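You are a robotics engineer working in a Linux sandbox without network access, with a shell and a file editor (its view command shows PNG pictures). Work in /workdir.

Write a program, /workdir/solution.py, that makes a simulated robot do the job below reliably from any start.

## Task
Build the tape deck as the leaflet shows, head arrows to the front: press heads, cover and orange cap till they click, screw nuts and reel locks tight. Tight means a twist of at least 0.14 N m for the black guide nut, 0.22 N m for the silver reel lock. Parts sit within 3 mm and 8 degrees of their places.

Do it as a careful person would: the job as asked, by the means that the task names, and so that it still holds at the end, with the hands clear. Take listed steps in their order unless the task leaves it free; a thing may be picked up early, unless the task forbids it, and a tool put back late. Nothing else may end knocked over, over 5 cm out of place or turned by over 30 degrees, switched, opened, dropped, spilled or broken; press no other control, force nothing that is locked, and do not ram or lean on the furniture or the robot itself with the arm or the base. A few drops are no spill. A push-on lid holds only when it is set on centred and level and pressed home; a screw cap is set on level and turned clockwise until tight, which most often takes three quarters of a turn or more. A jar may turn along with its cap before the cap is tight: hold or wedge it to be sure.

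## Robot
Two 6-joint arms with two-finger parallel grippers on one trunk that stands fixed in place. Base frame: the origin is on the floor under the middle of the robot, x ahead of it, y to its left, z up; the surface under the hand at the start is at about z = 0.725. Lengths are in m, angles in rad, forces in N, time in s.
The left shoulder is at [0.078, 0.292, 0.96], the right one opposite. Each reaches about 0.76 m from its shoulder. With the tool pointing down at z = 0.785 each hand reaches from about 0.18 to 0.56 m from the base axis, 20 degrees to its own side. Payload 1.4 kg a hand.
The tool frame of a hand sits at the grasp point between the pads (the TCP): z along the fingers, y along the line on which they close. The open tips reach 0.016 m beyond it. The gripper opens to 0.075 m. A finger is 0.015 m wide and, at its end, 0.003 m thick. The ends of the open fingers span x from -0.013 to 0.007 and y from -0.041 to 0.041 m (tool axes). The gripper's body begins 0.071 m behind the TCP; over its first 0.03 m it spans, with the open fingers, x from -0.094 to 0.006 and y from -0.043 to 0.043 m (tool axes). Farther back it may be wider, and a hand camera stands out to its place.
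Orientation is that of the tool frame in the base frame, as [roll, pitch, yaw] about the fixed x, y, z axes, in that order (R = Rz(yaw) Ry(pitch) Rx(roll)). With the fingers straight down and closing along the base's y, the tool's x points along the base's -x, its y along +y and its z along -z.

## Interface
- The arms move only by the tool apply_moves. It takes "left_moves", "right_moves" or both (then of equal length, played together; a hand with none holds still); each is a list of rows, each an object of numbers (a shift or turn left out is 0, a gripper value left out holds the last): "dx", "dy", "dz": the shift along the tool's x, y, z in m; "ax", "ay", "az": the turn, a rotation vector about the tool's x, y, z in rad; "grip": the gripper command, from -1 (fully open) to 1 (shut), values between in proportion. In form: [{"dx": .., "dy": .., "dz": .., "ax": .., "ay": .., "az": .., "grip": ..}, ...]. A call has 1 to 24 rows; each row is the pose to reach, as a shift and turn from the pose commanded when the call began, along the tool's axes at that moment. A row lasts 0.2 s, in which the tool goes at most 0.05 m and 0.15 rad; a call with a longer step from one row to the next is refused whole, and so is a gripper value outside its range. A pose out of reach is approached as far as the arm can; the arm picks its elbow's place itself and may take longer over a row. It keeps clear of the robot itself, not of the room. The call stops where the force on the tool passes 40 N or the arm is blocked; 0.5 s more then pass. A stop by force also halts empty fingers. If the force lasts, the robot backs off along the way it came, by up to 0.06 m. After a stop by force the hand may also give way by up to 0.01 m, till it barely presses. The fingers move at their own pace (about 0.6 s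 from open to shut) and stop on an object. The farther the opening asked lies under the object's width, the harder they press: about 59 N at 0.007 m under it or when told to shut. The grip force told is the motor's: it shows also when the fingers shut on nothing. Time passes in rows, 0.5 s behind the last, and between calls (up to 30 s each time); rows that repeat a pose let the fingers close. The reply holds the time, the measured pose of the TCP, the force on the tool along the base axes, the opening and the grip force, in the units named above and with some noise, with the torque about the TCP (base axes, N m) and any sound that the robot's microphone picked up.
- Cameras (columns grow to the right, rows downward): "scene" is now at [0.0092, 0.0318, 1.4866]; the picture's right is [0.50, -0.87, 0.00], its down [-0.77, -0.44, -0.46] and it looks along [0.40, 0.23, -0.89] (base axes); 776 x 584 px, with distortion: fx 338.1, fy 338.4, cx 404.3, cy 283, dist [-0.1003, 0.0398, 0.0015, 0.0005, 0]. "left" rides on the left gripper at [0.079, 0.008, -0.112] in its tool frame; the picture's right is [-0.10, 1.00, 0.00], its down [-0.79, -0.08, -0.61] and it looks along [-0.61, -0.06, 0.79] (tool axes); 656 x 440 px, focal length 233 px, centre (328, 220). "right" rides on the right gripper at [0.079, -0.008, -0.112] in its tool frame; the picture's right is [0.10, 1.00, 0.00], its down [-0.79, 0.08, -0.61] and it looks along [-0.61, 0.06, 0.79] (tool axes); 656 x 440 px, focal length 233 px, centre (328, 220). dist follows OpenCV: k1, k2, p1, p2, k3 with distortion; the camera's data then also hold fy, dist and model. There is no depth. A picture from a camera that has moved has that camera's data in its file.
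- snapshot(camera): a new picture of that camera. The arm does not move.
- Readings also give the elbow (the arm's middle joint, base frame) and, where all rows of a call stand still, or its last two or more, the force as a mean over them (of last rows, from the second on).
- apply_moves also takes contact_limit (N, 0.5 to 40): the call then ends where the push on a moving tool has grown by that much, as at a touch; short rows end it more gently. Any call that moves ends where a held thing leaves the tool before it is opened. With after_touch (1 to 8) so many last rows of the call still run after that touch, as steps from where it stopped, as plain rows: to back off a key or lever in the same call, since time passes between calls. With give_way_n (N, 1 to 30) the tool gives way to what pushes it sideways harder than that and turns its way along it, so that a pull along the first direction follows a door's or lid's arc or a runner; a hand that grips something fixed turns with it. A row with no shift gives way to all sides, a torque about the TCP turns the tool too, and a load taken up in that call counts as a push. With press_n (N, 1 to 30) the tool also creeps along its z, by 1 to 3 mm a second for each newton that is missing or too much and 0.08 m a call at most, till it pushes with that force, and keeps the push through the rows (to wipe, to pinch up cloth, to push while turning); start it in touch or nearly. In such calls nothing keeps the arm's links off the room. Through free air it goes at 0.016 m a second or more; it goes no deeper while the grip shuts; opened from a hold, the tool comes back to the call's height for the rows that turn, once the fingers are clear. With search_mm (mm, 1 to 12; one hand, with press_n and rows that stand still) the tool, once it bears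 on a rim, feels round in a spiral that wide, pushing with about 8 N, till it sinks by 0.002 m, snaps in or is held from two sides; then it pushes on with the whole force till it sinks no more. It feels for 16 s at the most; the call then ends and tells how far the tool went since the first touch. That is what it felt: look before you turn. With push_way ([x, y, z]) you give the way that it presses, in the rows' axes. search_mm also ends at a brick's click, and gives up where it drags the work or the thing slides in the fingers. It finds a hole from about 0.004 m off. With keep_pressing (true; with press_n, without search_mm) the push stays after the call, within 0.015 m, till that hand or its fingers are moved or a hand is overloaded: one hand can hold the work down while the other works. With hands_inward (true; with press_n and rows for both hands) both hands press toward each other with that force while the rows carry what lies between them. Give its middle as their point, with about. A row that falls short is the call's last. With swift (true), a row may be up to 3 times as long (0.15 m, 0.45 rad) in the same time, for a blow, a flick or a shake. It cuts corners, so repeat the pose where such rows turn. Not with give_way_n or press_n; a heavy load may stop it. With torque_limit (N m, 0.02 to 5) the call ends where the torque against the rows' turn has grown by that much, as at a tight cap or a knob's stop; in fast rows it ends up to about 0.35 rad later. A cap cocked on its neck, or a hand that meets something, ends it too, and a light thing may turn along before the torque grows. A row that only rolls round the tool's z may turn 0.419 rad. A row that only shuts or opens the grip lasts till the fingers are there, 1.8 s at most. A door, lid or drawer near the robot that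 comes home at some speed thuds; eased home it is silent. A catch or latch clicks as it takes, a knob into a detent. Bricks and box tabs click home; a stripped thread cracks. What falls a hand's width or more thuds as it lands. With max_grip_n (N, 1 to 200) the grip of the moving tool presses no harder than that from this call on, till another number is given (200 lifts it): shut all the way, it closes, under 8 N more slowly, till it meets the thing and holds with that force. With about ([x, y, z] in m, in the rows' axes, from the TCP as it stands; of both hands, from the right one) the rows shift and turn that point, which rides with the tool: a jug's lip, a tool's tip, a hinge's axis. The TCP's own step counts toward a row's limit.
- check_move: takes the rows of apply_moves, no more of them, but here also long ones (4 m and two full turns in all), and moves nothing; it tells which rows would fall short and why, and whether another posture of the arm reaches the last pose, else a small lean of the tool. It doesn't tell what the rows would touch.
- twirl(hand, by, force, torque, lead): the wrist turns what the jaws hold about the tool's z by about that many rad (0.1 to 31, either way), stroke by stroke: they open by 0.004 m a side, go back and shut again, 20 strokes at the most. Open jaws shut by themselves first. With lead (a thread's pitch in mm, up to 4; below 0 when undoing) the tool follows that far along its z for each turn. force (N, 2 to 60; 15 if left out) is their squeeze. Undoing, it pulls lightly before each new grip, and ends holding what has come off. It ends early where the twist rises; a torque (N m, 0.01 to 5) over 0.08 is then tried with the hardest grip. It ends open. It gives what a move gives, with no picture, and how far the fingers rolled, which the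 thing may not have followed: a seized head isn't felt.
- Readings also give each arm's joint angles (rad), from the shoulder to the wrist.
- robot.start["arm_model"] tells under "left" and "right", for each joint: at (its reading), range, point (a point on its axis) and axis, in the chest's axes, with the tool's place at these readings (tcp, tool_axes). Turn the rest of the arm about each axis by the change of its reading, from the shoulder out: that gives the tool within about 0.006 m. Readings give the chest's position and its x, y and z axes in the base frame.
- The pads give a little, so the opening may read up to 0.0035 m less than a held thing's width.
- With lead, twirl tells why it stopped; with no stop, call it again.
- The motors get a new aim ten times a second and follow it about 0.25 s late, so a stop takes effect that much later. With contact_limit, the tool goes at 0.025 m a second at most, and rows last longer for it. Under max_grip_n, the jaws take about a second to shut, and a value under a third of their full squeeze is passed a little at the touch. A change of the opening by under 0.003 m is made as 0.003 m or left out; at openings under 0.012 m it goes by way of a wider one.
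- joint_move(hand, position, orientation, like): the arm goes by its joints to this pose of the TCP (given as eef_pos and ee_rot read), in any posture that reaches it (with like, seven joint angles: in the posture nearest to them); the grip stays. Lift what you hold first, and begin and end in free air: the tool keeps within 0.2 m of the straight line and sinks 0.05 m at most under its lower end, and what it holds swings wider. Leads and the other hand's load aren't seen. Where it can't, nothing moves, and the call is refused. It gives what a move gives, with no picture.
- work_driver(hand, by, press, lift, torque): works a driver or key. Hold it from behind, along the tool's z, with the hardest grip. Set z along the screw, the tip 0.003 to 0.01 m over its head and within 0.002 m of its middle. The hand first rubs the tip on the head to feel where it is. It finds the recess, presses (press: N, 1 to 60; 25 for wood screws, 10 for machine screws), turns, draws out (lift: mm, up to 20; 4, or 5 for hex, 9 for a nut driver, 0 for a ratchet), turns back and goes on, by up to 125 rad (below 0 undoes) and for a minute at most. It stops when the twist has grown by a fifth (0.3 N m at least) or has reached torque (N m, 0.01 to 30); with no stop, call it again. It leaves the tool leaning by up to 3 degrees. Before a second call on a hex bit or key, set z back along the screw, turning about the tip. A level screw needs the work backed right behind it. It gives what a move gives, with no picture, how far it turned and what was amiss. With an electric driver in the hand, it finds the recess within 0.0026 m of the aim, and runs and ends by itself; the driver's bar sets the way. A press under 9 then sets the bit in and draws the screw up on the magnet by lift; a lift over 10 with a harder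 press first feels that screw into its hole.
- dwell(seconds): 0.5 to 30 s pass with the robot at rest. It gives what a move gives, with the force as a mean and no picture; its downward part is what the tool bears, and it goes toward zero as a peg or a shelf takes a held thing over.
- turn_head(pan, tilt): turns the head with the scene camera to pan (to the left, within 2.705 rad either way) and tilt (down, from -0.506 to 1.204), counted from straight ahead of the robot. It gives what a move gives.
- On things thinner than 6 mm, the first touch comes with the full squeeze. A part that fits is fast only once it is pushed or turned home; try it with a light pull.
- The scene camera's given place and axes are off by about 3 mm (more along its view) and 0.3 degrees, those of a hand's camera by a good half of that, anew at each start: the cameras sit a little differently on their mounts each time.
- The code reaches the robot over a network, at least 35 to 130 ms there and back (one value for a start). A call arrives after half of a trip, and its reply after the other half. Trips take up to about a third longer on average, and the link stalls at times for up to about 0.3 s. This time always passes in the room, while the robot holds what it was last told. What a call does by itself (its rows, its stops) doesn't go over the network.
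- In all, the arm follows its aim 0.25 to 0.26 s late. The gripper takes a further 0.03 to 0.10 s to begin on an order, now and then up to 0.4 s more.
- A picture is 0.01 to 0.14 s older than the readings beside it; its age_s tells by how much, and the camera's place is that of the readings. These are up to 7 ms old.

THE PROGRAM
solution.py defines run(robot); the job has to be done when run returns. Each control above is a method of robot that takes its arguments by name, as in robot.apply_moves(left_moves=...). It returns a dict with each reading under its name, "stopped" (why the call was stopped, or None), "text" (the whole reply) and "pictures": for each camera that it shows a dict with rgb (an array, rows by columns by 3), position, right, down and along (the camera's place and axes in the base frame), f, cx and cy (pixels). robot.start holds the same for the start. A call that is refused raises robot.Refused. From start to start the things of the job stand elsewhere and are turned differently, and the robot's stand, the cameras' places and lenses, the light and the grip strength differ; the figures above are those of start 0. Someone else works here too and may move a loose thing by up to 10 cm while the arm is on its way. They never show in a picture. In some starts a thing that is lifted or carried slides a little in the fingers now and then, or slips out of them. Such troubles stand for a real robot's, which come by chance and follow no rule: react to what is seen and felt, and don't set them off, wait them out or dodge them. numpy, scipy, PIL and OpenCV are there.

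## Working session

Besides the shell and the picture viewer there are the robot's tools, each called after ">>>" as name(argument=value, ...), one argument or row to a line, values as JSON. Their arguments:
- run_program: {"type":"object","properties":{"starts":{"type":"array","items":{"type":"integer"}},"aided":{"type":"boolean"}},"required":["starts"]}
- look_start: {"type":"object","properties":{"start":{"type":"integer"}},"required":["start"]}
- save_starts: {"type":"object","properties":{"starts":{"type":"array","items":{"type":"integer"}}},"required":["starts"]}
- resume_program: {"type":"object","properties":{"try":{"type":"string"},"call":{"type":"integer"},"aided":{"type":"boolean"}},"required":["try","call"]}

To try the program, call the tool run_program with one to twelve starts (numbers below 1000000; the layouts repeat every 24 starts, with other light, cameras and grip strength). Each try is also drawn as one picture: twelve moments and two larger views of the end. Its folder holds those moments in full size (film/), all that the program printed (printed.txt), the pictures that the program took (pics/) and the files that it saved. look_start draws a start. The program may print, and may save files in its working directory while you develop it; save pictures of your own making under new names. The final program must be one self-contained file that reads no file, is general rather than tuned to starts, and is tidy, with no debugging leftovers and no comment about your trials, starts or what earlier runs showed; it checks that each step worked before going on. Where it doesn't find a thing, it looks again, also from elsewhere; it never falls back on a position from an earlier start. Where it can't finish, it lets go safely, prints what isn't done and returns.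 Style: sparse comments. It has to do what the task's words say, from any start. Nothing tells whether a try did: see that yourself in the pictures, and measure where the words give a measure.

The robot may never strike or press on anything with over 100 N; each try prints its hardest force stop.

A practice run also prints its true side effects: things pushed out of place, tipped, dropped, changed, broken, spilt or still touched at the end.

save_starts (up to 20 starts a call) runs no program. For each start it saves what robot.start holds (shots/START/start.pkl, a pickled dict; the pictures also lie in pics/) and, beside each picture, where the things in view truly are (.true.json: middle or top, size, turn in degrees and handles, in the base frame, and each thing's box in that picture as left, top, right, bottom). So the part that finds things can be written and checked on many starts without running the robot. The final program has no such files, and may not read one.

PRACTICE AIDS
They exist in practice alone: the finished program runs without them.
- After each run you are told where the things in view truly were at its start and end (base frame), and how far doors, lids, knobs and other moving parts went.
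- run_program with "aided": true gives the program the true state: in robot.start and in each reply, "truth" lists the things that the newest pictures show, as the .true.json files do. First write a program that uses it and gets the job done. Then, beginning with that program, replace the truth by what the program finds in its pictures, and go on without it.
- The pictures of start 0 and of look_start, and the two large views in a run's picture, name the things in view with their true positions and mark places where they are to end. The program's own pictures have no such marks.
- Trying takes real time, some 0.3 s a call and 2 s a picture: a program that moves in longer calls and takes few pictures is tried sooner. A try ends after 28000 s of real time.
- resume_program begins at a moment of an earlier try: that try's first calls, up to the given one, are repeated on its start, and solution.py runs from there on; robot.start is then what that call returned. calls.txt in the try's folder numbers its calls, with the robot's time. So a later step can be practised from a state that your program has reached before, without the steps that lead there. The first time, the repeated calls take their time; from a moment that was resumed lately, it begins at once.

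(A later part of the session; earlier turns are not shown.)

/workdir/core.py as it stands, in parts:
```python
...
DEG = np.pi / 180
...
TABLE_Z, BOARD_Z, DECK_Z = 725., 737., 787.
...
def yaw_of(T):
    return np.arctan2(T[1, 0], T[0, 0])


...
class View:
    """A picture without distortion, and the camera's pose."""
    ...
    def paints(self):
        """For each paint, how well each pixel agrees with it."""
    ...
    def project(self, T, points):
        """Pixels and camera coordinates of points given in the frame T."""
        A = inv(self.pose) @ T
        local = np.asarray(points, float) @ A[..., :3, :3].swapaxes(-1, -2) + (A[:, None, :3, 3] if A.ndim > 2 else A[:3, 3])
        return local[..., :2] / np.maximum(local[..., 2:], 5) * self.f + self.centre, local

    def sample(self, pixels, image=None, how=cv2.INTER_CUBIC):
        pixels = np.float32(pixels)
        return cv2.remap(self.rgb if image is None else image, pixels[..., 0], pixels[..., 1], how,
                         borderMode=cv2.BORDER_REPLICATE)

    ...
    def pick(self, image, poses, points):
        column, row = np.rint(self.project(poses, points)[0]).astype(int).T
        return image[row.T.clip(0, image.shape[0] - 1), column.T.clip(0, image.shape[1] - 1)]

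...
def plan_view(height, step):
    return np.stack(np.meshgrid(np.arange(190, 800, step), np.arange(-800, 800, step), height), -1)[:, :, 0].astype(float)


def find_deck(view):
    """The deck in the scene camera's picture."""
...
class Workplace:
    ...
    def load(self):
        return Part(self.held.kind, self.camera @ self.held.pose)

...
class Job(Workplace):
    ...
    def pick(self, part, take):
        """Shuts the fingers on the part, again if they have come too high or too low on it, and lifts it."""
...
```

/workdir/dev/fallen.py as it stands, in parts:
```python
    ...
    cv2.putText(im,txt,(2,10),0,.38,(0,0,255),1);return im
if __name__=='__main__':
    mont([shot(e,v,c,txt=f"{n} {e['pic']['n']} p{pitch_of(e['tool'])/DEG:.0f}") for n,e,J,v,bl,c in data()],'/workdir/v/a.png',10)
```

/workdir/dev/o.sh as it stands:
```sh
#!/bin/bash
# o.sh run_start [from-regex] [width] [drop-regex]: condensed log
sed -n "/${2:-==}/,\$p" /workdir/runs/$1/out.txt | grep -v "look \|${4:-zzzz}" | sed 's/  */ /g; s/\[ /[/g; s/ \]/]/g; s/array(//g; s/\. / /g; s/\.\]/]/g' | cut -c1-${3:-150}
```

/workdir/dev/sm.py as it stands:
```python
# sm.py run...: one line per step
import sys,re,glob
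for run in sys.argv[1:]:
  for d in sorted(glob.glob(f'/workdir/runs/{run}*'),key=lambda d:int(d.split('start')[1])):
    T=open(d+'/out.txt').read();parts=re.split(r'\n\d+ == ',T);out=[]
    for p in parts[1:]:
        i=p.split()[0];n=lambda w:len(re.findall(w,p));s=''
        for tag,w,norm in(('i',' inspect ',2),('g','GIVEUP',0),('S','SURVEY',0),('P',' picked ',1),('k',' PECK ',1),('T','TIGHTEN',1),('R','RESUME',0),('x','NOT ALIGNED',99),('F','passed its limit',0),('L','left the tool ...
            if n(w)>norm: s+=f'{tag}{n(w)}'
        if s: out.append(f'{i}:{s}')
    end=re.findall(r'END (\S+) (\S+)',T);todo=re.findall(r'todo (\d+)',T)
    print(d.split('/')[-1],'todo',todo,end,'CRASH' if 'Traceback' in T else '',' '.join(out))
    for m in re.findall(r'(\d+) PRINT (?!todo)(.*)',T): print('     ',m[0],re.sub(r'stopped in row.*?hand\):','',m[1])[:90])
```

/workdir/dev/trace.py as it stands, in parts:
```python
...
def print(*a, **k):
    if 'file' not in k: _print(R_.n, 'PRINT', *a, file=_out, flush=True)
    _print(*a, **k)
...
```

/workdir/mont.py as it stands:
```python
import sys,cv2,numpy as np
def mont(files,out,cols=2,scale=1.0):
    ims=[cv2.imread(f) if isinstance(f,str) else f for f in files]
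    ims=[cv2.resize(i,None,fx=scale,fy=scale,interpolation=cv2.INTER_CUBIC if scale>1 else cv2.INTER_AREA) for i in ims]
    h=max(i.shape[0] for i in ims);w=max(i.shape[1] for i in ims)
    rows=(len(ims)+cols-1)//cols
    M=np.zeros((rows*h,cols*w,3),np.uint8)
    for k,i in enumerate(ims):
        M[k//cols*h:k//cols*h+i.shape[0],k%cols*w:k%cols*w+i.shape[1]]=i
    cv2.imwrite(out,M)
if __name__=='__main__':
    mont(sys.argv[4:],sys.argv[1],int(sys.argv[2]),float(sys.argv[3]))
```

>>> run_program(
  starts=[0,2,3,5,7,11,15,22,23,6],
  aided=true,
)

```text
start 0: the program ran to its end; ended at 2012 s after 956 calls; force stops 0; side effects: none; picture: runs/019_start0/film.png
truly, at the start (base frame, m): bare tape deck middle [0.51, 0.27, 0.784], turned -90.0 degrees; brass spacer middle [0.293, 0.45, 0.73], turned -158.0 degrees; guide roller middle [0.316, 0.558, 0.733], turned -145.0 degrees; brass spacer middle [0.324, 0.001, 0.73], turned -128.0 degrees; guide roller middle [0.309, -0.069, 0.733], turned 176.0 degrees; capstan sleeve middle [0.453, 0.058, 0.748], turned -90.0 degrees; rubber pinch roller middle [0.453, 0.007, 0.744], turned -90.0 degrees; full silver reel middle [0.605, 0.538, 0.748], turned -90.0 degrees; empty gold reel middle [0.605, 0.002, 0.748], turned -90.0 degrees; black guide nut middle [0.386, 0.584, 0.743], turned 160.0 degrees; silver reel lock middle [0.455, 0.592, 0.744], turned -90.0 degrees; black guide nut middle [0.398, -0.051, 0.743], turned -90.0 degrees; silver reel lock middle [0.455, -0.052, 0.744], turned -90.0 degrees; black erase head middle [0.51, 0.537, 0.747], turned -78.0 degrees; red record head middle [0.51, 0.589, 0.747], turned -105.0 degrees; green playback head middle [0.51, 0.485, 0.747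], turned -82.0 degrees
truly, at the end (base frame, m): bare tape deck middle [0.51, 0.27, 0.784], turned -90.0 degrees; guide roller middle [0.438, 0.4, 0.805], turned -160.0 degrees; guide roller middle [0.438, 0.14, 0.805], turned -155.0 degrees; capstan sleeve middle [0.452, 0.214, 0.804], turned -58.0 degrees; rubber pinch roller middle [0.424, 0.206, 0.804], turned 1.0 degrees; full silver reel middle [0.555, 0.353, 0.81], turned -105.0 degrees; empty gold reel middle [0.555, 0.187, 0.81], turned 7.0 degrees; black guide nut middle [0.438, 0.4, 0.82], turned 125.0 degrees; silver reel lock middle [0.555, 0.353, 0.828], turned -118.0 degrees; black guide nut middle [0.438, 0.14, 0.82], turned -15.0 degrees; silver reel lock middle [0.555, 0.187, 0.828], turned 173.0 degrees; black erase head middle [0.44, 0.33, 0.804], turned -90.0 degrees; red record head middle [0.44, 0.3, 0.804], turned -90.0 degrees; green playback head middle [0.44, 0.27, 0.804], turned -90.0 degrees; head cover middle [0.44, 0.3, 0.807], turned -90.0 degrees; orange roller cap middle [0.424, 0.206, 0.817], turned -138.0 degrees
orange roller cap: it does not go on
black guide nut: it is not between the fingers
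black guide nut: it is not between the fingers
black guide nut: it is not between the fingers
empty gold reel: the hand's camera does not find the deck
empty gold reel: it does not go on
silver reel lock: the deck is not to be seen
failed []
todo 0

start 2: the program ran to its end; ended at 2083 s after 1018 calls; force stops 0; side effects: none; picture: runs/019_start2/film.png
truly, at the start (base frame, m): bare tape deck middle [0.51, 0.27, 0.784], turned -90.0 degrees; brass spacer middle [0.408, 0.706, 0.73], turned 107.0 degrees; guide roller middle [0.348, 0.506, 0.738], turned 94.0 degrees; brass spacer middle [0.314, 0.059, 0.73], turned 112.0 degrees; guide roller middle [0.352, -0.111, 0.733], turned 88.0 degrees; capstan sleeve middle [0.453, 0.058, 0.748], turned -90.0 degrees; rubber pinch roller middle [0.453, 0.007, 0.744], turned -90.0 degrees; full silver reel middle [0.605, 0.538, 0.748], turned -90.0 degrees; empty gold reel middle [0.605, 0.002, 0.748], turned -90.0 degrees; black guide nut middle [0.398, 0.591, 0.743], turned -90.0 degrees; silver reel lock middle [0.455, 0.592, 0.744], turned -90.0 degrees; black guide nut middle [0.398, -0.051, 0.743], turned -90.0 degrees; silver reel lock middle [0.455, -0.052, 0.744], turned -90.0 degrees; black erase head middle [0.51, 0.537, 0.747], turned -78.0 degrees; red record head middle [0.51, 0.589, 0.747], turned -105.0 degrees; green playback head middle [0.51, 0.485, 0.747], turned -82.0 degrees
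truly, at the end (base frame, m): bare tape deck middle [0.511, 0.269, 0.784], turned -90.0 degrees; guide roller middle [0.44, 0.399, 0.805], turned 149.0 degrees; guide roller middle [0.439, 0.14, 0.805], turned -153.0 degrees; capstan sleeve middle [0.453, 0.213, 0.804], turned -30.0 degrees; rubber pinch roller middle [0.425, 0.205, 0.804], turned -137.0 degrees; full silver reel middle [0.556, 0.352, 0.81], turned -120.0 degrees; empty gold reel middle [0.556, 0.186, 0.81], turned -171.0 degrees; black guide nut middle [0.439, 0.4, 0.82], turned -105.0 degrees; silver reel lock middle [0.556, 0.352, 0.828], turned 8.0 degrees; black guide nut middle [0.439, 0.14, 0.82], turned -121.0 degrees; silver reel lock middle [0.297, 0.603, 0.732], turned 15.0 degrees; head cover middle [0.441, 0.3, 0.807], turned -91.0 degrees; orange roller cap middle [0.425, 0.206, 0.817], turned -134.0 degrees
empty gold reel: stopped in row 15 (left hand): the held thing left the tool; the commanded pose is now the measured one
silver reel lock: it does not go on
silver reel lock: the deck is not to be seen
silver reel lock: it is not between the fingers
silver reel lock: the fingers do not get a good hold of it
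silver reel lock: the fingers do not get a good hold of it
silver reel lock: the fingers do not get a good hold of it
silver reel lock: the fingers do not get a good hold of it
silver reel lock: the fingers do not get a good hold of it
SKIP the silver reel lock has failed 6 times
failed [16]
todo 0

start 3: the program ran to its end; ended at 2732 s after 1111 calls; force stops 0; side effects: none; picture: runs/019_start3/film.png
truly, at the start (base frame, m): bare tape deck middle [0.51, 0.27, 0.784], turned -90.0 degrees; brass spacer middle [0.359, 0.599, 0.73], turned 143.0 degrees; guide roller middle [0.315, 0.643, 0.733], turned 24.0 degrees; brass spacer middle [0.374, 0.057, 0.742], turned 159.0 degrees; guide roller middle [0.342, -0.031, 0.733], turned -35.0 degrees; capstan sleeve middle [0.655, 0.094, 0.748], turned 96.0 degrees; rubber pinch roller middle [0.453, 0.007, 0.744], turned -90.0 degrees; full silver reel middle [0.605, 0.538, 0.748], turned -90.0 degrees; empty gold reel middle [0.605, 0.002, 0.748], turned -90.0 degrees; black guide nut middle [0.398, 0.591, 0.743], turned -90.0 degrees; silver reel lock middle [0.455, 0.592, 0.744], turned -90.0 degrees; black guide nut middle [0.407, -0.041, 0.743], turned -105.0 degrees; silver reel lock middle [0.455, -0.052, 0.744], turned -90.0 degrees; black erase head middle [0.51, 0.537, 0.747], turned -78.0 degrees; red record head middle [0.51, 0.589, 0.747], turned -105.0 degrees; green playback head middle [0.505, 0.472, 0.747], turned 89.0 degrees
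truly, at the end (base frame, m): bare tape deck middle [0.511, 0.269, 0.784], turned -90.0 degrees; guide roller middle [0.439, 0.399, 0.805], turned -5.0 degrees; guide roller middle [0.439, 0.139, 0.805], turned -47.0 degrees; capstan sleeve middle [0.704, 0.087, 0.731], turned 93.0 degrees; rubber pinch roller middle [0.425, 0.205, 0.804], turned -1.0 degrees; full silver reel middle [0.556, 0.352, 0.81], turned -105.0 degrees; empty gold reel middle [0.556, 0.186, 0.81], turned 178.0 degrees; black guide nut middle [0.439, 0.399, 0.82], turned -90.0 degrees; silver reel lock middle [0.556, 0.352, 0.828], turned -155.0 degrees; black guide nut middle [0.439, 0.139, 0.82], turned -134.0 degrees; silver reel lock middle [0.3, 0.596, 0.732], turned 3.0 degrees; head cover middle [0.441, 0.299, 0.807], turned -90.0 degrees; orange roller cap middle [0.425, 0.205, 0.817], turned -132.0 degrees
capstan sleeve: the fingers do not get a good hold of it
capstan sleeve: the fingers do not get a good hold of it
capstan sleeve: it is not between the fingers
capstan sleeve: none is found that can be taken
capstan sleeve: the fingers do not get a good hold of it
capstan sleeve: none is found that can be taken
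SKIP the capstan sleeve has failed 6 times
black guide nut: a pose is out of reach
empty gold reel: stopped in row 1 (left hand): the held thing left the tool; the commanded pose is now the measured one
silver reel lock: the deck is not to be seen
silver reel lock: the deck is not to be seen
silver reel lock: the deck is not to be seen
silver reel lock: the deck is not to be seen
silver reel lock: the deck is not to be seen
silver reel lock: the deck is not to be seen
SKIP the silver reel lock has failed 6 times
failed [4, 16]
todo 0

start 5: the program ran to its end; ended at 1677 s after 764 calls; force stops 0; side effects: none; picture: runs/019_start5/film.png
truly, at the start (base frame, m): bare tape deck middle [0.51, 0.27, 0.784], turned -90.0 degrees; brass spacer middle [0.314, 0.553, 0.73], turned 166.0 degrees; guide roller middle [0.351, 0.525, 0.738], turned -89.0 degrees; brass spacer middle [0.213, 0.077, 0.73], turned 47.0 degrees; guide roller middle [0.353, -0.051, 0.733], turned -83.0 degrees; capstan sleeve middle [0.453, 0.058, 0.748], turned -90.0 degrees; rubber pinch roller middle [0.453, 0.007, 0.744], turned -90.0 degrees; full silver reel middle [0.605, 0.538, 0.748], turned -90.0 degrees; empty gold reel middle [0.605, 0.002, 0.748], turned -90.0 degrees; black guide nut middle [0.384, 0.607, 0.743], turned 178.0 degrees; silver reel lock middle [0.455, 0.592, 0.744], turned -90.0 degrees; black guide nut middle [0.398, -0.051, 0.743], turned -90.0 degrees; silver reel lock middle [0.455, -0.052, 0.744], turned -90.0 degrees; black erase head middle [0.51, 0.537, 0.747], turned -78.0 degrees; red record head middle [0.51, 0.589, 0.747], turned -105.0 degrees; green playback head middle [0.51, 0.485, 0.747], turned -82.0 degrees
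truly, at the end (base frame, m): bare tape deck middle [0.51, 0.27, 0.784], turned -90.0 degrees; guide roller middle [0.438, 0.139, 0.805], turned -15.0 degrees; guide roller middle [0.438, 0.4, 0.805], turned -67.0 degrees; capstan sleeve middle [0.453, 0.214, 0.804], turned -30.0 degrees; rubber pinch roller middle [0.425, 0.206, 0.804], turned -135.0 degrees; full silver reel middle [0.555, 0.353, 0.81], turned -106.0 degrees; empty gold reel middle [0.555, 0.186, 0.81], turned 180.0 degrees; black guide nut middle [0.438, 0.4, 0.82], turned 148.0 degrees; black guide nut middle [0.438, 0.14, 0.82], turned -120.0 degrees; head cover middle [0.44, 0.3, 0.807], turned -90.0 degrees; orange roller cap middle [0.424, 0.206, 0.817], turned -134.0 degrees
empty gold reel: stopped in row 8 (left hand): the arm was blocked; the commanded pose is now the measured one
silver reel lock: the deck is not to be seen
silver reel lock: it is not between the fingers
silver reel lock: it is not between the fingers
silver reel lock: it is not between the fingers
silver reel lock: it is not between the fingers
silver reel lock: it is not between the fingers
SKIP the silver reel lock has failed 6 times
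silver reel lock: it is not between the fingers
silver reel lock: the fingers do not get a good hold of it
silver reel lock: the fingers do not get a good hold of it
silver reel lock: the fingers do not get a good hold of it
silver reel lock: the fingers do not get a good hold of it
silver reel lock: the fingers do not get a good hold of it
SKIP the silver reel lock has failed 6 times
failed [15, 16]
todo 0

start 7: the program ran to its end; ended at 1959 s after 866 calls; force stops 0; side effects: none; picture: runs/019_start7/film.png
truly, at the start (base frame, m): bare tape deck middle [0.51, 0.27, 0.784], turned -90.0 degrees; brass spacer middle [0.322, 0.658, 0.73], turned 99.0 degrees; guide roller middle [0.356, 0.542, 0.733], turned -62.0 degrees; brass spacer middle [0.305, -0.128, 0.73], turned -46.0 degrees; guide roller middle [0.317, 0.062, 0.733], turned 118.0 degrees; capstan sleeve middle [0.453, 0.058, 0.748], turned -90.0 degrees; rubber pinch roller middle [0.464, 0.007, 0.744], turned -87.0 degrees; full silver reel middle [0.605, 0.538, 0.748], turned -90.0 degrees; empty gold reel middle [0.605, 0.002, 0.748], turned -90.0 degrees; black guide nut middle [0.398, 0.591, 0.743], turned -90.0 degrees; silver reel lock middle [0.456, 0.602, 0.744], turned 125.0 degrees; black guide nut middle [0.398, -0.051, 0.743], turned -90.0 degrees; silver reel lock middle [0.455, -0.052, 0.744], turned -90.0 degrees; black erase head middle [0.51, 0.537, 0.747], turned -78.0 degrees; red record head middle [0.513, 0.605, 0.747], turned 164.0 degrees; green playback head middle [0.51, 0.485, 0.747], turned -82.0 degrees
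truly, at the end (base frame, m): bare tape deck middle [0.51, 0.27, 0.784], turned -90.0 degrees; guide roller middle [0.438, 0.401, 0.805], turned -45.0 degrees; guide roller middle [0.438, 0.14, 0.805], turned 133.0 degrees; capstan sleeve middle [0.452, 0.214, 0.804], turned -76.0 degrees; rubber pinch roller middle [0.424, 0.206, 0.804], turned 18.0 degrees; full silver reel middle [0.555, 0.353, 0.81], turned -120.0 degrees; empty gold reel middle [0.555, 0.187, 0.81], turned 30.0 degrees; black guide nut middle [0.438, 0.4, 0.82], turned -105.0 degrees; silver reel lock middle [0.555, 0.353, 0.828], turned 97.0 degrees; black guide nut middle [0.438, 0.14, 0.82], turned -120.0 degrees; silver reel lock middle [0.555, 0.187, 0.828], turned -71.0 degrees; black erase head middle [0.44, 0.33, 0.804], turned -90.0 degrees; red record head middle [0.44, 0.3, 0.804], turned -90.0 degrees; green playback head middle [0.44, 0.27, 0.803], turned -90.0 degrees; head cover middle [0.316, 0.561, 0.739], turned 61.0 degrees; orange roller cap middle [0.424, 0.206, 0.817], turned -131.0 degrees
head cover: stopped in row 7 (left hand): the held thing left the tool; the commanded pose is now the measured one
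head cover: the fingers do not get a good hold of it
head cover: the fingers do not get a good hold of it
head cover: the fingers do not get a good hold of it
head cover: the fingers do not get a good hold of it
head cover: the fingers do not get a good hold of it
SKIP the head cover has failed 6 times
guide roller: it is not between the fingers
empty gold reel: the hand's camera does not find the deck
failed [3]
todo 0

start 11: the program ran to its end; ended at 1746 s after 824 calls; force stops 0; side effects: none; picture: runs/019_start11/film.png
truly, at the start (base frame, m): bare tape deck middle [0.491, 0.364, 0.782], turned 0.0 degrees; brass spacer middle [0.308, 0.518, 0.73], turned 2.0 degrees; guide roller middle [0.302, 0.657, 0.733], turned 51.0 degrees; brass spacer middle [0.274, 0.132, 0.73], turned -105.0 degrees; guide roller middle [0.347, 0.155, 0.733], turned 81.0 degrees; capstan sleeve middle [0.453, 0.108, 0.748], turned -90.0 degrees; rubber pinch roller middle [0.457, 0.151, 0.744], turned 116.0 degrees; full silver reel middle [0.605, 0.588, 0.748], turned -90.0 degrees; empty gold reel middle [0.605, 0.052, 0.748], turned -90.0 degrees; black guide nut middle [0.398, 0.641, 0.743], turned -90.0 degrees; silver reel lock middle [0.455, 0.642, 0.744], turned -90.0 degrees; black guide nut middle [0.398, -0.001, 0.743], turned -90.0 degrees; silver reel lock middle [0.455, -0.002, 0.744], turned -90.0 degrees; black erase head middle [0.51, 0.587, 0.747], turned -78.0 degrees; red record head middle [0.51, 0.639, 0.747], turned -105.0 degrees; green playback head middle [0.51, 0.535, 0.747], turned -82.0 degrees
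truly, at the end (base frame, m): bare tape deck middle [0.49, 0.364, 0.782], turned 0.0 degrees; guide roller middle [0.619, 0.291, 0.805], turned -90.0 degrees; brass spacer middle [0.36, 0.292, 0.788], turned -118.0 degrees; guide roller middle [0.359, 0.292, 0.801], turned 81.0 degrees; capstan sleeve middle [0.546, 0.305, 0.803], turned 1.0 degrees; rubber pinch roller middle [0.554, 0.277, 0.803], turned -138.0 degrees; full silver reel middle [0.407, 0.409, 0.807], turned -105.0 degrees; empty gold reel middle [0.573, 0.409, 0.809], turned -45.0 degrees; black guide nut middle [0.619, 0.291, 0.82], turned -135.0 degrees; silver reel lock middle [0.407, 0.409, 0.825], turned -34.0 degrees; black guide nut middle [0.359, 0.293, 0.816], turned -76.0 degrees; silver reel lock middle [0.573, 0.408, 0.828], turned -35.0 degrees; head cover middle [0.46, 0.294, 0.804], turned -1.0 degrees; orange roller cap middle [0.553, 0.277, 0.816], turned 72.0 degrees
head cover: it does not go on
failed []
todo 0

start 15: the program ran to its end; ended at 8165 s after 1170 calls; force stops 0; side effects: none; picture: runs/019_start15/film.png
truly, at the start (base frame, m): bare tape deck middle [0.51, 0.27, 0.784], turned -90.0 degrees; brass spacer middle [0.238, 0.655, 0.73], turned 37.0 degrees; guide roller middle [0.323, 0.441, 0.733], turned 48.0 degrees; brass spacer middle [0.361, -0.085, 0.73], turned -141.0 degrees; guide roller middle [0.347, 0.021, 0.738], turned -88.0 degrees; capstan sleeve middle [0.453, 0.058, 0.748], turned -90.0 degrees; rubber pinch roller middle [0.453, 0.007, 0.744], turned -90.0 degrees; full silver reel middle [0.605, 0.538, 0.748], turned -90.0 degrees; empty gold reel middle [0.605, 0.002, 0.748], turned -90.0 degrees; black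 guide nut middle [0.398, 0.591, 0.743], turned -90.0 degrees; silver reel lock middle [0.455, 0.592, 0.744], turned -90.0 degrees; black guide nut middle [0.406, -0.042, 0.743], turned -28.0 degrees; silver reel lock middle [0.455, -0.052, 0.744], turned -90.0 degrees; black erase head middle [0.51, 0.537, 0.747], turned -78.0 degrees; red record head middle [0.51, 0.589, 0.747], turned -105.0 degrees; green playback head middle [0.51, 0.485, 0.747], turned -82.0 degrees
truly, at the end (base frame, m): bare tape deck middle [0.51, 0.27, 0.784], turned -90.0 degrees; brass spacer middle [0.238, 0.655, 0.73], turned 37.0 degrees; guide roller middle [0.323, 0.441, 0.733], turned 48.0 degrees; brass spacer middle [0.361, -0.085, 0.73], turned -141.0 degrees; guide roller middle [0.347, 0.021, 0.738], turned -88.0 degrees; capstan sleeve middle [0.453, 0.058, 0.748], turned -90.0 degrees; rubber pinch roller middle [0.453, 0.007, 0.744], turned -90.0 degrees; full silver reel middle [0.605, 0.538, 0.748], turned -90.0 degrees; empty gold reel middle [0.605, 0.002, 0.748], turned -90.0 degrees; black guide nut middle [0.398, 0.591, 0.743], turned -90.0 degrees; silver reel lock middle [0.455, 0.592, 0.744], turned -90.0 degrees; black guide nut middle [0.406, -0.042, 0.743], turned -28.0 degrees; silver reel lock middle [0.455, -0.052, 0.744], turned -90.0 degrees; black erase head middle [0.44, 0.33, 0.803], turned -90.0 degrees; red record head middle [0.44, 0.3, 0.803], turned -91.0 degrees; green playback head middle [0.44, 0.27, 0.804], turned -90.0 degrees
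head cover: it is not between the fingers
head cover: none is found that can be taken
head cover: none is found that can be taken
head cover: none is found that can be taken
head cover: none is found that can be taken
head cover: none is found that can be taken
SKIP the head cover has failed 6 times
capstan sleeve: none is found that can be taken
capstan sleeve: none is found that can be taken
capstan sleeve: none is found that can be taken
capstan sleeve: none is found that can be taken
capstan sleeve: none is found that can be taken
capstan sleeve: none is found that can be taken
SKIP the capstan sleeve has failed 6 times
failed [3, 4]
todo 12

start 22: the program ran to its end; ended at 2338 s after 1001 calls; force stops 0; side effects: none; picture: runs/019_start22/film.png
truly, at the start (base frame, m): bare tape deck middle [0.508, 0.336, 0.784], turned -7.0 degrees; brass spacer middle [0.272, 0.482, 0.73], turned 61.0 degrees; guide roller middle [0.316, 0.583, 0.733], turned 138.0 degrees; brass spacer middle [0.357, 0.092, 0.73], turned -139.0 degrees; guide roller middle [0.309, 0.098, 0.733], turned -47.0 degrees; capstan sleeve middle [0.505, 0.137, 0.748], turned -97.0 degrees; rubber pinch roller middle [0.453, 0.057, 0.744], turned -90.0 degrees; full silver reel middle [0.605, 0.588, 0.748], turned -90.0 degrees; empty gold reel middle [0.605, 0.052, 0.748], turned -90.0 degrees; black guide nut middle [0.379, 0.633, 0.743], turned 83.0 degrees; silver reel lock middle [0.455, 0.642, 0.744], turned -90.0 degrees; black guide nut middle [0.397, -0.013, 0.743], turned -97.0 degrees; silver reel lock middle [0.455, -0.002, 0.744], turned -90.0 degrees; black erase head middle [0.51, 0.587, 0.747], turned -78.0 degrees; red record head middle [0.51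, 0.639, 0.747], turned -105.0 degrees; green playback head middle [0.51, 0.535, 0.747], turned -82.0 degrees
truly, at the end (base frame, m): bare tape deck middle [0.508, 0.336, 0.784], turned -7.0 degrees; brass spacer middle [0.628, 0.248, 0.792], turned -5.0 degrees; guide roller middle [0.627, 0.249, 0.805], turned 23.0 degrees; guide roller middle [0.37, 0.28, 0.805], turned -9.0 degrees; capstan sleeve middle [0.556, 0.271, 0.804], turned -12.0 degrees; rubber pinch roller middle [0.561, 0.242, 0.804], turned -6.0 degrees; full silver reel middle [0.431, 0.39, 0.81], turned -112.0 degrees; empty gold reel middle [0.595, 0.37, 0.81], turned -56.0 degrees; black guide nut middle [0.628, 0.249, 0.82], turned 12.0 degrees; silver reel lock middle [0.431, 0.391, 0.828], turned 144.0 degrees; black guide nut middle [0.37, 0.28, 0.82], turned -24.0 degrees; silver reel lock middle [0.595, 0.37, 0.828], turned -106.0 degrees; head cover middle [0.469, 0.27, 0.807], turned -7.0 degrees; orange roller cap middle [0.561, 0.243, 0.817], turned -59.0 degrees
orange roller cap: it does not go on
orange roller cap: it is not between the fingers
orange roller cap: it does not sit on its place
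guide roller: it is not between the fingers
black guide nut: it has come off its thread
failed []
todo 0

start 23: the program ran to its end; ended at 6178 s after 2380 calls; force stops 0; side effects: none; picture: runs/019_start23/film.png
truly, at the start (base frame, m): bare tape deck middle [0.558, 0.231, 0.784], turned 176.0 degrees; brass spacer middle [0.217, 0.353, 0.73], turned 16.0 degrees; guide roller middle [0.397, 0.624, 0.733], turned -46.0 degrees; brass spacer middle [0.384, 0.045, 0.73], turned -147.0 degrees; guide roller middle [0.359, -0.081, 0.733], turned 147.0 degrees; capstan sleeve middle [0.503, 0.008, 0.748], turned -90.0 degrees; rubber pinch roller middle [0.503, -0.043, 0.744], turned -90.0 degrees; full silver reel middle [0.655, 0.488, 0.748], turned -90.0 degrees; empty gold reel middle [0.655, -0.048, 0.748], turned -90.0 degrees; black guide nut middle [0.448, 0.541, 0.743], turned -90.0 degrees; silver reel lock middle [0.505, 0.542, 0.744], turned -90.0 degrees; black guide nut middle [0.448, -0.101, 0.743], turned -90.0 degrees; silver reel lock middle [0.505, -0.102, 0.744], turned -90.0 degrees; black erase head middle [0.56, 0.487, 0.747], turned -78.0 degrees; red record head middle [0.56, 0.539, 0.747], turned -105.0 degrees; green playback head middle [0.56, 0.435, 0.747], turned -82.0 degrees
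truly, at the end (base frame, m): bare tape deck middle [0.56, 0.231, 0.784], turned 177.0 degrees; guide roller middle [0.694, 0.294, 0.805], turned -95.0 degrees; guide roller middle [0.434, 0.31, 0.805], turned -96.0 degrees; capstan sleeve middle [0.508, 0.292, 0.804], turned -46.0 degrees; rubber pinch roller middle [0.501, 0.321, 0.804], turned -93.0 degrees; full silver reel middle [0.288, 0.008, 0.736], turned -165.0 degrees; empty gold reel middle [0.474, 0.19, 0.81], turned -78.0 degrees; black guide nut middle [0.694, 0.294, 0.82], turned -75.0 degrees; silver reel lock middle [0.474, 0.191, 0.828], turned -63.0 degrees; black guide nut middle [0.434, 0.31, 0.82], turned -56.0 degrees; silver reel lock middle [0.506, -0.102, 0.744], turned -90.0 degrees; head cover middle [0.594, 0.299, 0.807], turned -4.0 degrees; orange roller cap middle [0.501, 0.32, 0.817], turned -122.0 degrees
full silver reel: none is found that can be taken
full silver reel: none is found that can be taken
full silver reel: none is found that can be taken
full silver reel: stopped in row 5 (left hand): the arm was blocked; the commanded pose is now the measured one
full silver reel: stopped in row 8 (left hand): the arm was blocked; the commanded pose is now the measured one
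full silver reel: stopped in row 8 (left hand): the arm was blocked; the commanded pose is now the measured one
SKIP the full silver reel has failed 6 times
failed [13]
todo 0

start 6: the program ran to its end; ended at 3952 s after 1725 calls; force stops 0; side effects: none; picture: runs/019_start6/film.png
truly, at the start (base frame, m): bare tape deck middle [0.51, 0.32, 0.784], turned -90.0 degrees; brass spacer middle [0.327, 0.492, 0.73], turned -29.0 degrees; guide roller middle [0.342, 0.706, 0.733], turned -29.0 degrees; brass spacer middle [0.215, 0.094, 0.73], turned -135.0 degrees; guide roller middle [0.36, 0.046, 0.74], turned -92.0 degrees; capstan sleeve middle [0.453, 0.108, 0.748], turned -90.0 degrees; rubber pinch roller middle [0.453, 0.057, 0.744], turned -90.0 degrees; full silver reel middle [0.605, 0.588, 0.748], turned -90.0 degrees; empty gold reel middle [0.605, 0.052, 0.748], turned -90.0 degrees; black guide nut middle [0.398, 0.641, 0.743], turned -90.0 degrees; silver reel lock middle [0.455, 0.642, 0.744], turned -90.0 degrees; black guide nut middle [0.398, -0.001, 0.743], turned -90.0 degrees; silver reel lock middle [0.455, -0.002, 0.744], turned -90.0 degrees; black erase head middle [0.51, 0.587, 0.747], turned -78.0 degrees; red record head middle [0.514, 0.624, 0.747], turned 96.0 degrees; green playback head middle [0.51, 0.535, 0.747], turned -82.0 degrees
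truly, at the end (base frame, m): bare tape deck middle [0.51, 0.32, 0.784], turned -90.0 degrees; brass spacer middle [0.438, 0.449, 0.792], turned -58.0 degrees; guide roller middle [0.438, 0.45, 0.805], turned -134.0 degrees; guide roller middle [0.438, 0.19, 0.805], turned -117.0 degrees; capstan sleeve middle [0.452, 0.264, 0.804], turned -61.0 degrees; rubber pinch roller middle [0.424, 0.256, 0.804], turned -75.0 degrees; full silver reel middle [0.555, 0.403, 0.81], turned -105.0 degrees; empty gold reel middle [0.306, 0.578, 0.736], turned -15.0 degrees; black guide nut middle [0.438, 0.45, 0.82], turned -60.0 degrees; silver reel lock middle [0.455, 0.642, 0.744], turned -90.0 degrees; black guide nut middle [0.302, 0.252, 0.738], turned 180.0 degrees; silver reel lock middle [0.455, -0.002, 0.744], turned -90.0 degrees; head cover middle [0.44, 0.35, 0.807], turned -90.0 degrees; orange roller cap middle [0.424, 0.256, 0.817], turned -119.0 degrees
guide roller: it is not between the fingers
black guide nut: the fingers do not get a good hold of it
black guide nut: it is not between the fingers
black guide nut: the fingers do not get a good hold of it
black guide nut: it is not between the fingers
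black guide nut: the fingers do not get a good hold of it
black guide nut: the fingers do not get a good hold of it
SKIP the black guide nut has failed 6 times
empty gold reel: the hand's camera does not find the deck
empty gold reel: none is found that can be taken
empty gold reel: none is found that can be taken
empty gold reel: none is found that can be taken
empty gold reel: none is found that can be taken
empty gold reel: none is found that can be taken
SKIP the empty gold reel has failed 6 times
failed [12, 14]
todo 1
```

```bash
cd /workdir; rm -rf /tmp/src_019; cp -r src /tmp/src_019; python dev/sm.py 019 | grep -v "^      "; dev/o.sh 019_start0 "== 6" 170 "stroke\|  load" | sed -n '1,45p'
```

```text
019_start0 todo ['0'] [('2011.8', '87.37')]  3:k4 6:P2k7R1 12:i4R3 14:i4P3k7R2O3 16:P2R1O1
019_start2 todo ['0'] [('2083.1', '191.76')]  9:i4P2 11:i3 14:i3S1P3k2R1L2O2 15:i4P3k7R2O1 16:i9g7S1R5
019_start3 todo ['0'] [('2731.5', '504.61')]  4:i60g14S5R5 7:k2 11:T2R1 14:i3S1P3R1L2O2 15:k2 16:i6P6R5O6
019_start5 todo ['0'] [('1676.8', '169.27')]  10:i5g2P2 14:P2R1O2 15:i13g1S1R5O1 16:i8R5
019_start6 todo ['1'] [('3952.0', '566.03')]  2:S1 3:k3 8:P2 10:i3P2R1 12:i32g2S1R5 14:i121S26R5x472O2
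019_start7 todo ['0'] [('1959.2', '138.13')]  1:k2 3:i11S2P2R5L2 9:R1 14:i3P2R1O3
019_start11 todo ['0'] [('1746.2', '56.49')]  3:P2k8R1 5:k2 11:P2 14:O2
019_start15 todo ['12'] [('8164.6', '6086.77')]  3:i97g41S17R5x265 4:i90g54S5R5x106
019_start22 todo ['0'] [('2337.9', '207.66')]  6:i4P2k10R3 10:i21g4S1P2R1 11:P2 12:i3P2R1 13:i3S2 14:k3O1
019_start23 todo ['0'] [('6177.5', '965.76')]  1:k2 2:k2 11:i3P2 12:P2 13:i69g17S48P3R5x452O5 16:i3
206 == 6 orange roller cap clock 366.9 cpu 22
208 inspect 0.76 moved [-3.3 -1.4 -0.1] tilt 0 
208 plan True [450 506 742] pitch 0 take 20 37 [31 59 -23 -39 -4 3] place 34 37 [-13 37 -1 -38 -4 1]
210 feel 737.0 corr [0.1 -0.3 -0.9] tips 0.27 Fz 3.8 mount [1 0.7 1.5] deck 785.31 1.08
210 between 0.45 tilt 0 miss [-2.1 -0.5 3]
212 between 0.4 tilt 0 miss [-0.4 0.5 0.5]
215 between 0.45 tilt 0 miss [-0 -0 -0.1]
217 picked 17.8 tips 2.35
226 PECK 3 [0 0] depth 1.27 off [1.6 -0.7] F [1.3 0.1 3.5] tilt 1
229 CLICK False 3 '' [8.8 0.1 -0.8]
238 PECK 4 [0 0] depth 5.16 off [0.7 -0] F [-1.2 0.2 1.6] tilt 1
241 CLICK False 3 '' [0.6 1.8 2.7]
246 PECK 2 [1.2 -0.3] depth -0.14 off [2 -1.1] F [0.9 0.2 5.2] tilt 1
249 CLICK False 3 '' [8.8 -1.1 3.9]
258 PECK 4 [-1.2 0.3] depth 0.07 off [-1.2 -0] F [-1.1 0.7 3.4] tilt 1
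260 CLICK False 2 '' [-2.3 2 7.6]
267 PECK 3 [0.3 1.2] depth -0.19 off [1.4 0.4] F [1.1 -0.7 3] tilt 1
269 CLICK False 2 '' [0.5 1.1 8]
276 PECK 3 [-0.3 -1.2] depth -0.45 off [1.3 -1.8] F [2.8 -0.5 3.5] tilt 1
278 CLICK False 2 '' [3.2 0.3 7.5]
279 PRINT orange roller cap: it does not go on
279 RESUME
279 SETDOWN
285 SITS 0.01 [0.1 0 3.2] 0 truth None
287 inspect 0.87 moved [1.7 1.4 -0.4] tilt 0 
287 plan True [297 101 730] pitch 0 take 20 37 [-40 36 26 -65 -4 -2] place 33 37 [-13 37 -1 -38 -4 1]
289 feel 725.0 corr [1 -0.1 -2.6] tips 0.7 Fz 9.3 mount [1 0.7 1.5] deck 784.75 0.79
289 between 0.72 tilt 0 miss [-0.1 1.8 2.5]
291 between 0.67 tilt 0 miss [0.6 -0.2 0.4]
293 picked 17.8 tips 2.69
302 PECK 3 [0 0] depth 6.84 off [0.2 1] F [4.4 -1 1.7] tilt 1
303 !! apply {'heard': 'snap'}
303 CLICK True 1 'snap' [-0.6 0.6 -0.1]
305 SITS 0.61 [-0.1 -0 -0.4] 0 truth None
305 == 7 brass spacer clock 539.9 cpu 26
307 inspect 0.82 moved [-1 0.1 0.1] t-e [0.2 -0.1 1] tilt 0/0 
307 plan True [292 449 730] pitch 0 take 19 32 [35 32 33 -68 -3 -2] place 41 32 [17 43 -5 -40 -3 1]
309 feel 725.0 corr [0.6 -0.5 -1.5] tips 0.59 Fz 8.0 mount [1 0.6 1.4] deck 784.47 0.68
309 between 0.83 t-e [0.4 0.5 0.1] tilt 0/0 miss [0.4 0.9 2.9]
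311 between 0.85 t-e [0.8 0.8 -0] tilt 0/0 miss [-0.4 0.5 -1.2]
313 picked 13.3 tips 4.04
320 PECK 2 [0 0] depth 9.21 off [0.6 -0.9] F [1 0 0.6] t-e [0.3 0.4 -0.5] tilt 1/1
321 lowered True [0.3 -0.2 0.6] [2.3 0.3 3.2]
323 SITS 0.59 [0 -0.3 0.1] 0 truth ([0., -0., 0]), -82, 0)
323 == 8 brass spacer clock 571.1 cpu 27
```

```bash
cd /workdir && sed -n '/== 2 /,$p' runs/019_start15/out.txt | sed 's/  */ /g; s/\[ /[/g; s/ \]/]/g' | cut -c1-170 | sed -n '1,60p' | grep -v "load\|look hover"
```

```text
87 == 2 green playback head clock 378.3 cpu 326
90 look above [0.47 -0.04 -0.36]
90 inspect 0.93 moved [0.8 -1. 0.] t-e [0.3 -0.3 -1.3] yaw -0 tilt 0/0 
90 plan True [515. 480. 748.] pitch 0 take 23 40 [27. 62. -30. -33. 1. 70.] place 36 40 [2. 32. 12. -44. 1. 87.]
92 look pick NOT ALIGNED [0. 0. 0.]
92 feel 737.0 corr [-0. -0. -0.1] tips 0.01 Fz 2.8 mount [-0.6 -0.2 -2.] deck 786.28 0.59
92 between 0.94 t-e [0.3 -0.2 -1.4] yaw 1 tilt 0/0 miss [0.4 -0.2 9.]
94 look pick [0.29 0.11 -0.06]
94 between 0.92 t-e [-0.2 -0.6 -1.3] yaw 0 tilt 0/0 miss [-0.2 -0.8 -3.8]
96 look pick [0.08 0.1 0.05]
96 between 0.98 t-e [-0. -0.5 -1.4] yaw 0 tilt 0/0 miss [0. 0.1 -0.2]
98 look pick [0.17 0.1 0.07]
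98 picked 20.7 tips 7.87
105 PECK 2 [0. 0.] depth 0.06 off [0.6 -0.6] F [-0.3 1.1 4.1] t-e [0.3 -0.2 -0.6] yaw 0 tilt 1/1
106 !! apply {'heard': 'snap'}
106 CLICK True 1 'snap' [-0.2 0.3 0.1]
108 look after [0.3 -0.18 -0.02]
108 SITS 0.95 [-0.3 -0. 0.9] 0 truth (array([0. , 0. , 0.5]), 0, 0)
108 == 3 head cover clock 414.7 cpu 328
111 look above NOT ALIGNED [0. 0. 0.]
111 inspect None at [510. 835. 750.] was 0.41 
113 look above NOT ALIGNED [0. 0. 0.]
113 inspect None at [396. 762. 760.] was 0.37 
115 look above NOT ALIGNED [0. 0. 0.]
115 inspect None at [565. 526. 759.] was 0.36 
118 look above [-0.39 0.03 -0.22]
118 inspect None at [358. 411. 738.] was 0.30 
121 look above NOT ALIGNED [0. 0. 0.]
121 inspect None at [493. 715. 756.] was 0.28 
121 GIVEUP 0.28 [595. 751. 759.] 157
121 GIVEUP 0.27 [570. 984. 765.] 131
121 GIVEUP 0.25 [625. 869. 754.] 94
123 look survey NOT ALIGNED [0. 0. 0.]
125 look survey [1.55 -1.35 0.16]
127 look survey NOT ALIGNED [0. 0. 0.]
129 look survey NOT ALIGNED [0. 0. 0.]
131 look survey NOT ALIGNED [0. 0. 0.]
133 look survey [0.95 -0.66 0.09]
135 look survey NOT ALIGNED [0. 0. 0.]
137 look survey NOT ALIGNED [0. 0. 0.]
139 look survey NOT ALIGNED [0. 0. 0.]
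141 look survey NOT ALIGNED [0. 0. 0.]
143 look survey [0.72 0.07 0.14]
145 look survey NOT ALIGNED [0. 0. 0.]
147 look survey NOT ALIGNED [0. 0. 0.]
149 look survey [-0.91 -0.81 -0.67]
149 SURVEY ['head cover'] guide roller 1.00 [328. 435. 733.] t0; reel lock 0.88 [460. 587. 744.] t0; silve reel 0.76 [611. 535. 749.] t0; brass spacer 0.95 [243. 652. 730
149 GIVEUP 0.44 [498. 880. 757.] 160
151 look above NOT ALIGNED [0. 0. 0.]
151 inspect None at [492. 584. 760.] was 0.44 
153 look above NOT ALIGNED [0. 0. 0.]
153 inspect None at [408. 835. 760.] was 0.41 
156 look above NOT ALIGNED [0. 0. 0.]
```

```bash
cd /workdir && sed -n '1,/== 0 /p' runs/019_start15/out.txt | sed 's/  */ /g; s/\[ /[/g; s/ \]/]/g' | cut -c1-900 | grep -v "look survey"; python dev/show.py 019_start15 full 14 16 18 20 22 24; cat dev/lg.py
```

```text
0 layout 15
0 ORIENT
5 look start [0.14 0.02 0.09]
7 look start [0.89 0.22 0.06]
9 look start [1.13 0.45 0.17]
12 look start [-0.58 0.78 -0.43]
12 feel 787.0 corr [0.2 -0. -0.9] tips 0.08 Fz 7.4 mount [-0.5 0.6 -0.9] deck 787.03 0.17
41 SURVEY ['empty gold reel', 'head cover', 'silver reel lock', 'rubber pinch roller', 'guide roller', 'black guide nut', 'capstan sleeve'] guide roller 1.00 [328. 435. 733.] t0; recor head 0.97 [516. 587. 748.] t0; reel lock 0.88 [460. 587. 744.] t0; erase head 0.89 [515. 535. 748.] t0; silve reel 0.70 [609. 534. 749.] t0; playb head 0.79 [514. 481. 748.] t0; brass spacer 0.92 [241. 649. 730.] t0; rolle cap 0.81 [457. 506. 742.] t0; guide nut 0.69 [403. 587. 744.] t0; head cover 0.41 [510. 835. 750.] t54; gold reel 0.32 [400. 710. 767.] t27; reel lock 0.39 [578. 676. 744.] t0; guide roller 0.41 [578. 865. 750.] t90; brass spacer 0.50 [374. 418. 732.] t50; capst sleeve 0.42 [541. 593. 748.] t0
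41 == 0 black erase head clock 274.9 cpu 324
import pickle,cv2,numpy as np,sys,glob,os
sys.path.insert(0,'/workdir')
from mont import mont
np.set_printoptions(suppress=True,precision=2,linewidth=200)
def rundir(r): return sorted(glob.glob(f'/workdir/runs/{r}*'),key=len)[0]
def load(r):
    d=rundir(r);L=pickle.load(open(d+'/log.pkl','rb'))
    F=sorted((f for f in os.listdir(d+'/pics') if f.endswith('png') and not f.startswith('000')),key=lambda f:int(f.split('_')[0]))
    sn=[c[0] for c in L['calls'] if c[1]=='snapshot']
    if len(F)!=len(sn): print('pics',len(F),len(sn))
    M=dict(zip(sn,F))
    for e in L['log']: e['file']=d+'/pics/'+M.get(e['pic']['n'],'')
    return L
def picture(e):
    p=dict(e['pic']);p['rgb']=cv2.imread(e['file'])[...,::-1].copy();return p
def crop(e,box=(248,190,408,310),z=3,txt=True):
    im=picture(e)['rgb'][::-1,::-1,::-1][box[1]:box[3],box[0]:box[2]];im=cv2.resize(im,None,fx=z,fy=z,interpolation=cv2.INTER_CUBIC)
    if txt: cv2.putText(im,f"{e['pic']['n']} {e['tag']}",(4,14),0,.5,(0,255,255),1)
    return im
```

View /workdir/v/a.png

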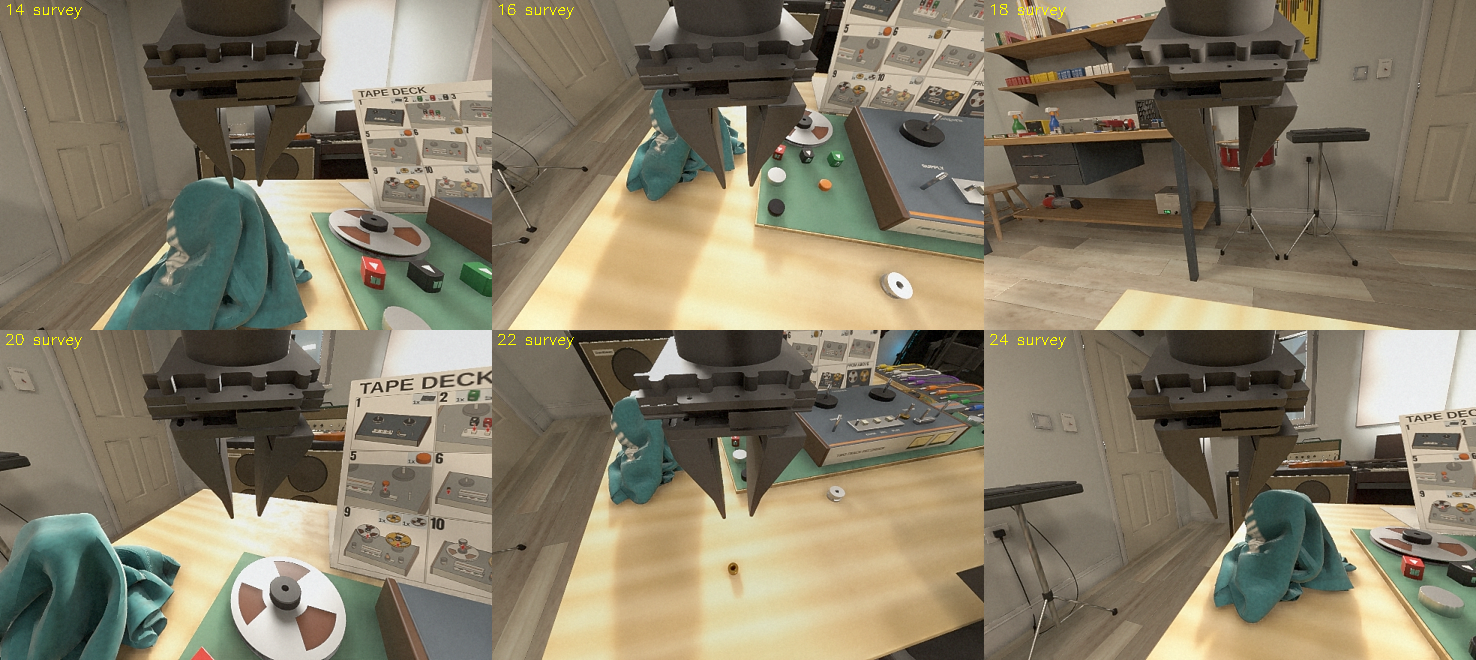

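```bash
cd /workdir && cat > /tmp/b.py <<'E'
import sys;sys.path.insert(0,'/workdir/dev')
from off import *
for n in (0,2,3,5,6,7,11,15,22,23):
    L=load(f'019_start{n}');B=[]
    for e in L['log']:
        b=(*map(int,e['board'][:2,3].round()),round(yaw_of(e['board'])/DEG,1))
        if not B or B[-1][1]!=b: B.append((e['pic']['n'],b))
    print(n,[(a,tuple(map(float,b))) for a,b in B])
E
python /tmp/b.py; ls runs/019_start15/pics | grep scene
```

```text
0 [(5, (520.0, 267.0, -0.1)), (614, (519.0, 267.0, -0.1)), (625, (520.0, 267.0, -0.1))]
2 [(5, (522.0, 268.0, -0.3)), (538, (522.0, 267.0, -0.3))]
3 [(5, (521.0, 272.0, 0.1)), (796, (522.0, 272.0, 0.1))]
5 [(5, (524.0, 265.0, 0.0))]
6 [(5, (515.0, 323.0, -0.3))]
7 [(5, (524.0, 268.0, -0.1))]
11 [(5, (513.0, 318.0, -0.2))]
15 [(5, (526.0, 791.0, 0.0))]
22 [(5, (522.0, 322.0, 0.0))]
23 [(5, (578.0, 221.0, -0.1)), (2147, (578.0, 221.0, -0.2))]
000_scene.json
000_scene.png
004_scene.json
004_scene.png
```

```bash
cd /workdir && cat > /tmp/b.py <<'E'
import sys;sys.path.insert(0,'/workdir/dev')
from off import *
import json
def scene(f):
    p=json.load(open(f[:-3]+'json'));p['rgb']=cv2.imread(f)[...,::-1].copy();return View(p)
if __name__=='__main__':
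    v=scene('/workdir/runs/019_start15/pics/004_scene.png');g=plan_view(BOARD_Z,4)
    ims=[np.uint8(v.sample(v.project(np.eye(4),g)[0]).clip(0,255))[...,::-1]]+[np.uint8(255*v.pick(v.paints[k],np.eye(4),g))[...,None].repeat(3,2) for k in('board','wood','teal','green')]
    cv2.imwrite('/workdir/v/a.png',np.vstack([im.transpose(1,0,2)[::-1,::-1] for im in ims]))
    print(find_deck(v)[:3,3])
E
python /tmp/b.py
```

```text
[515.42 265.07 787.83]
```

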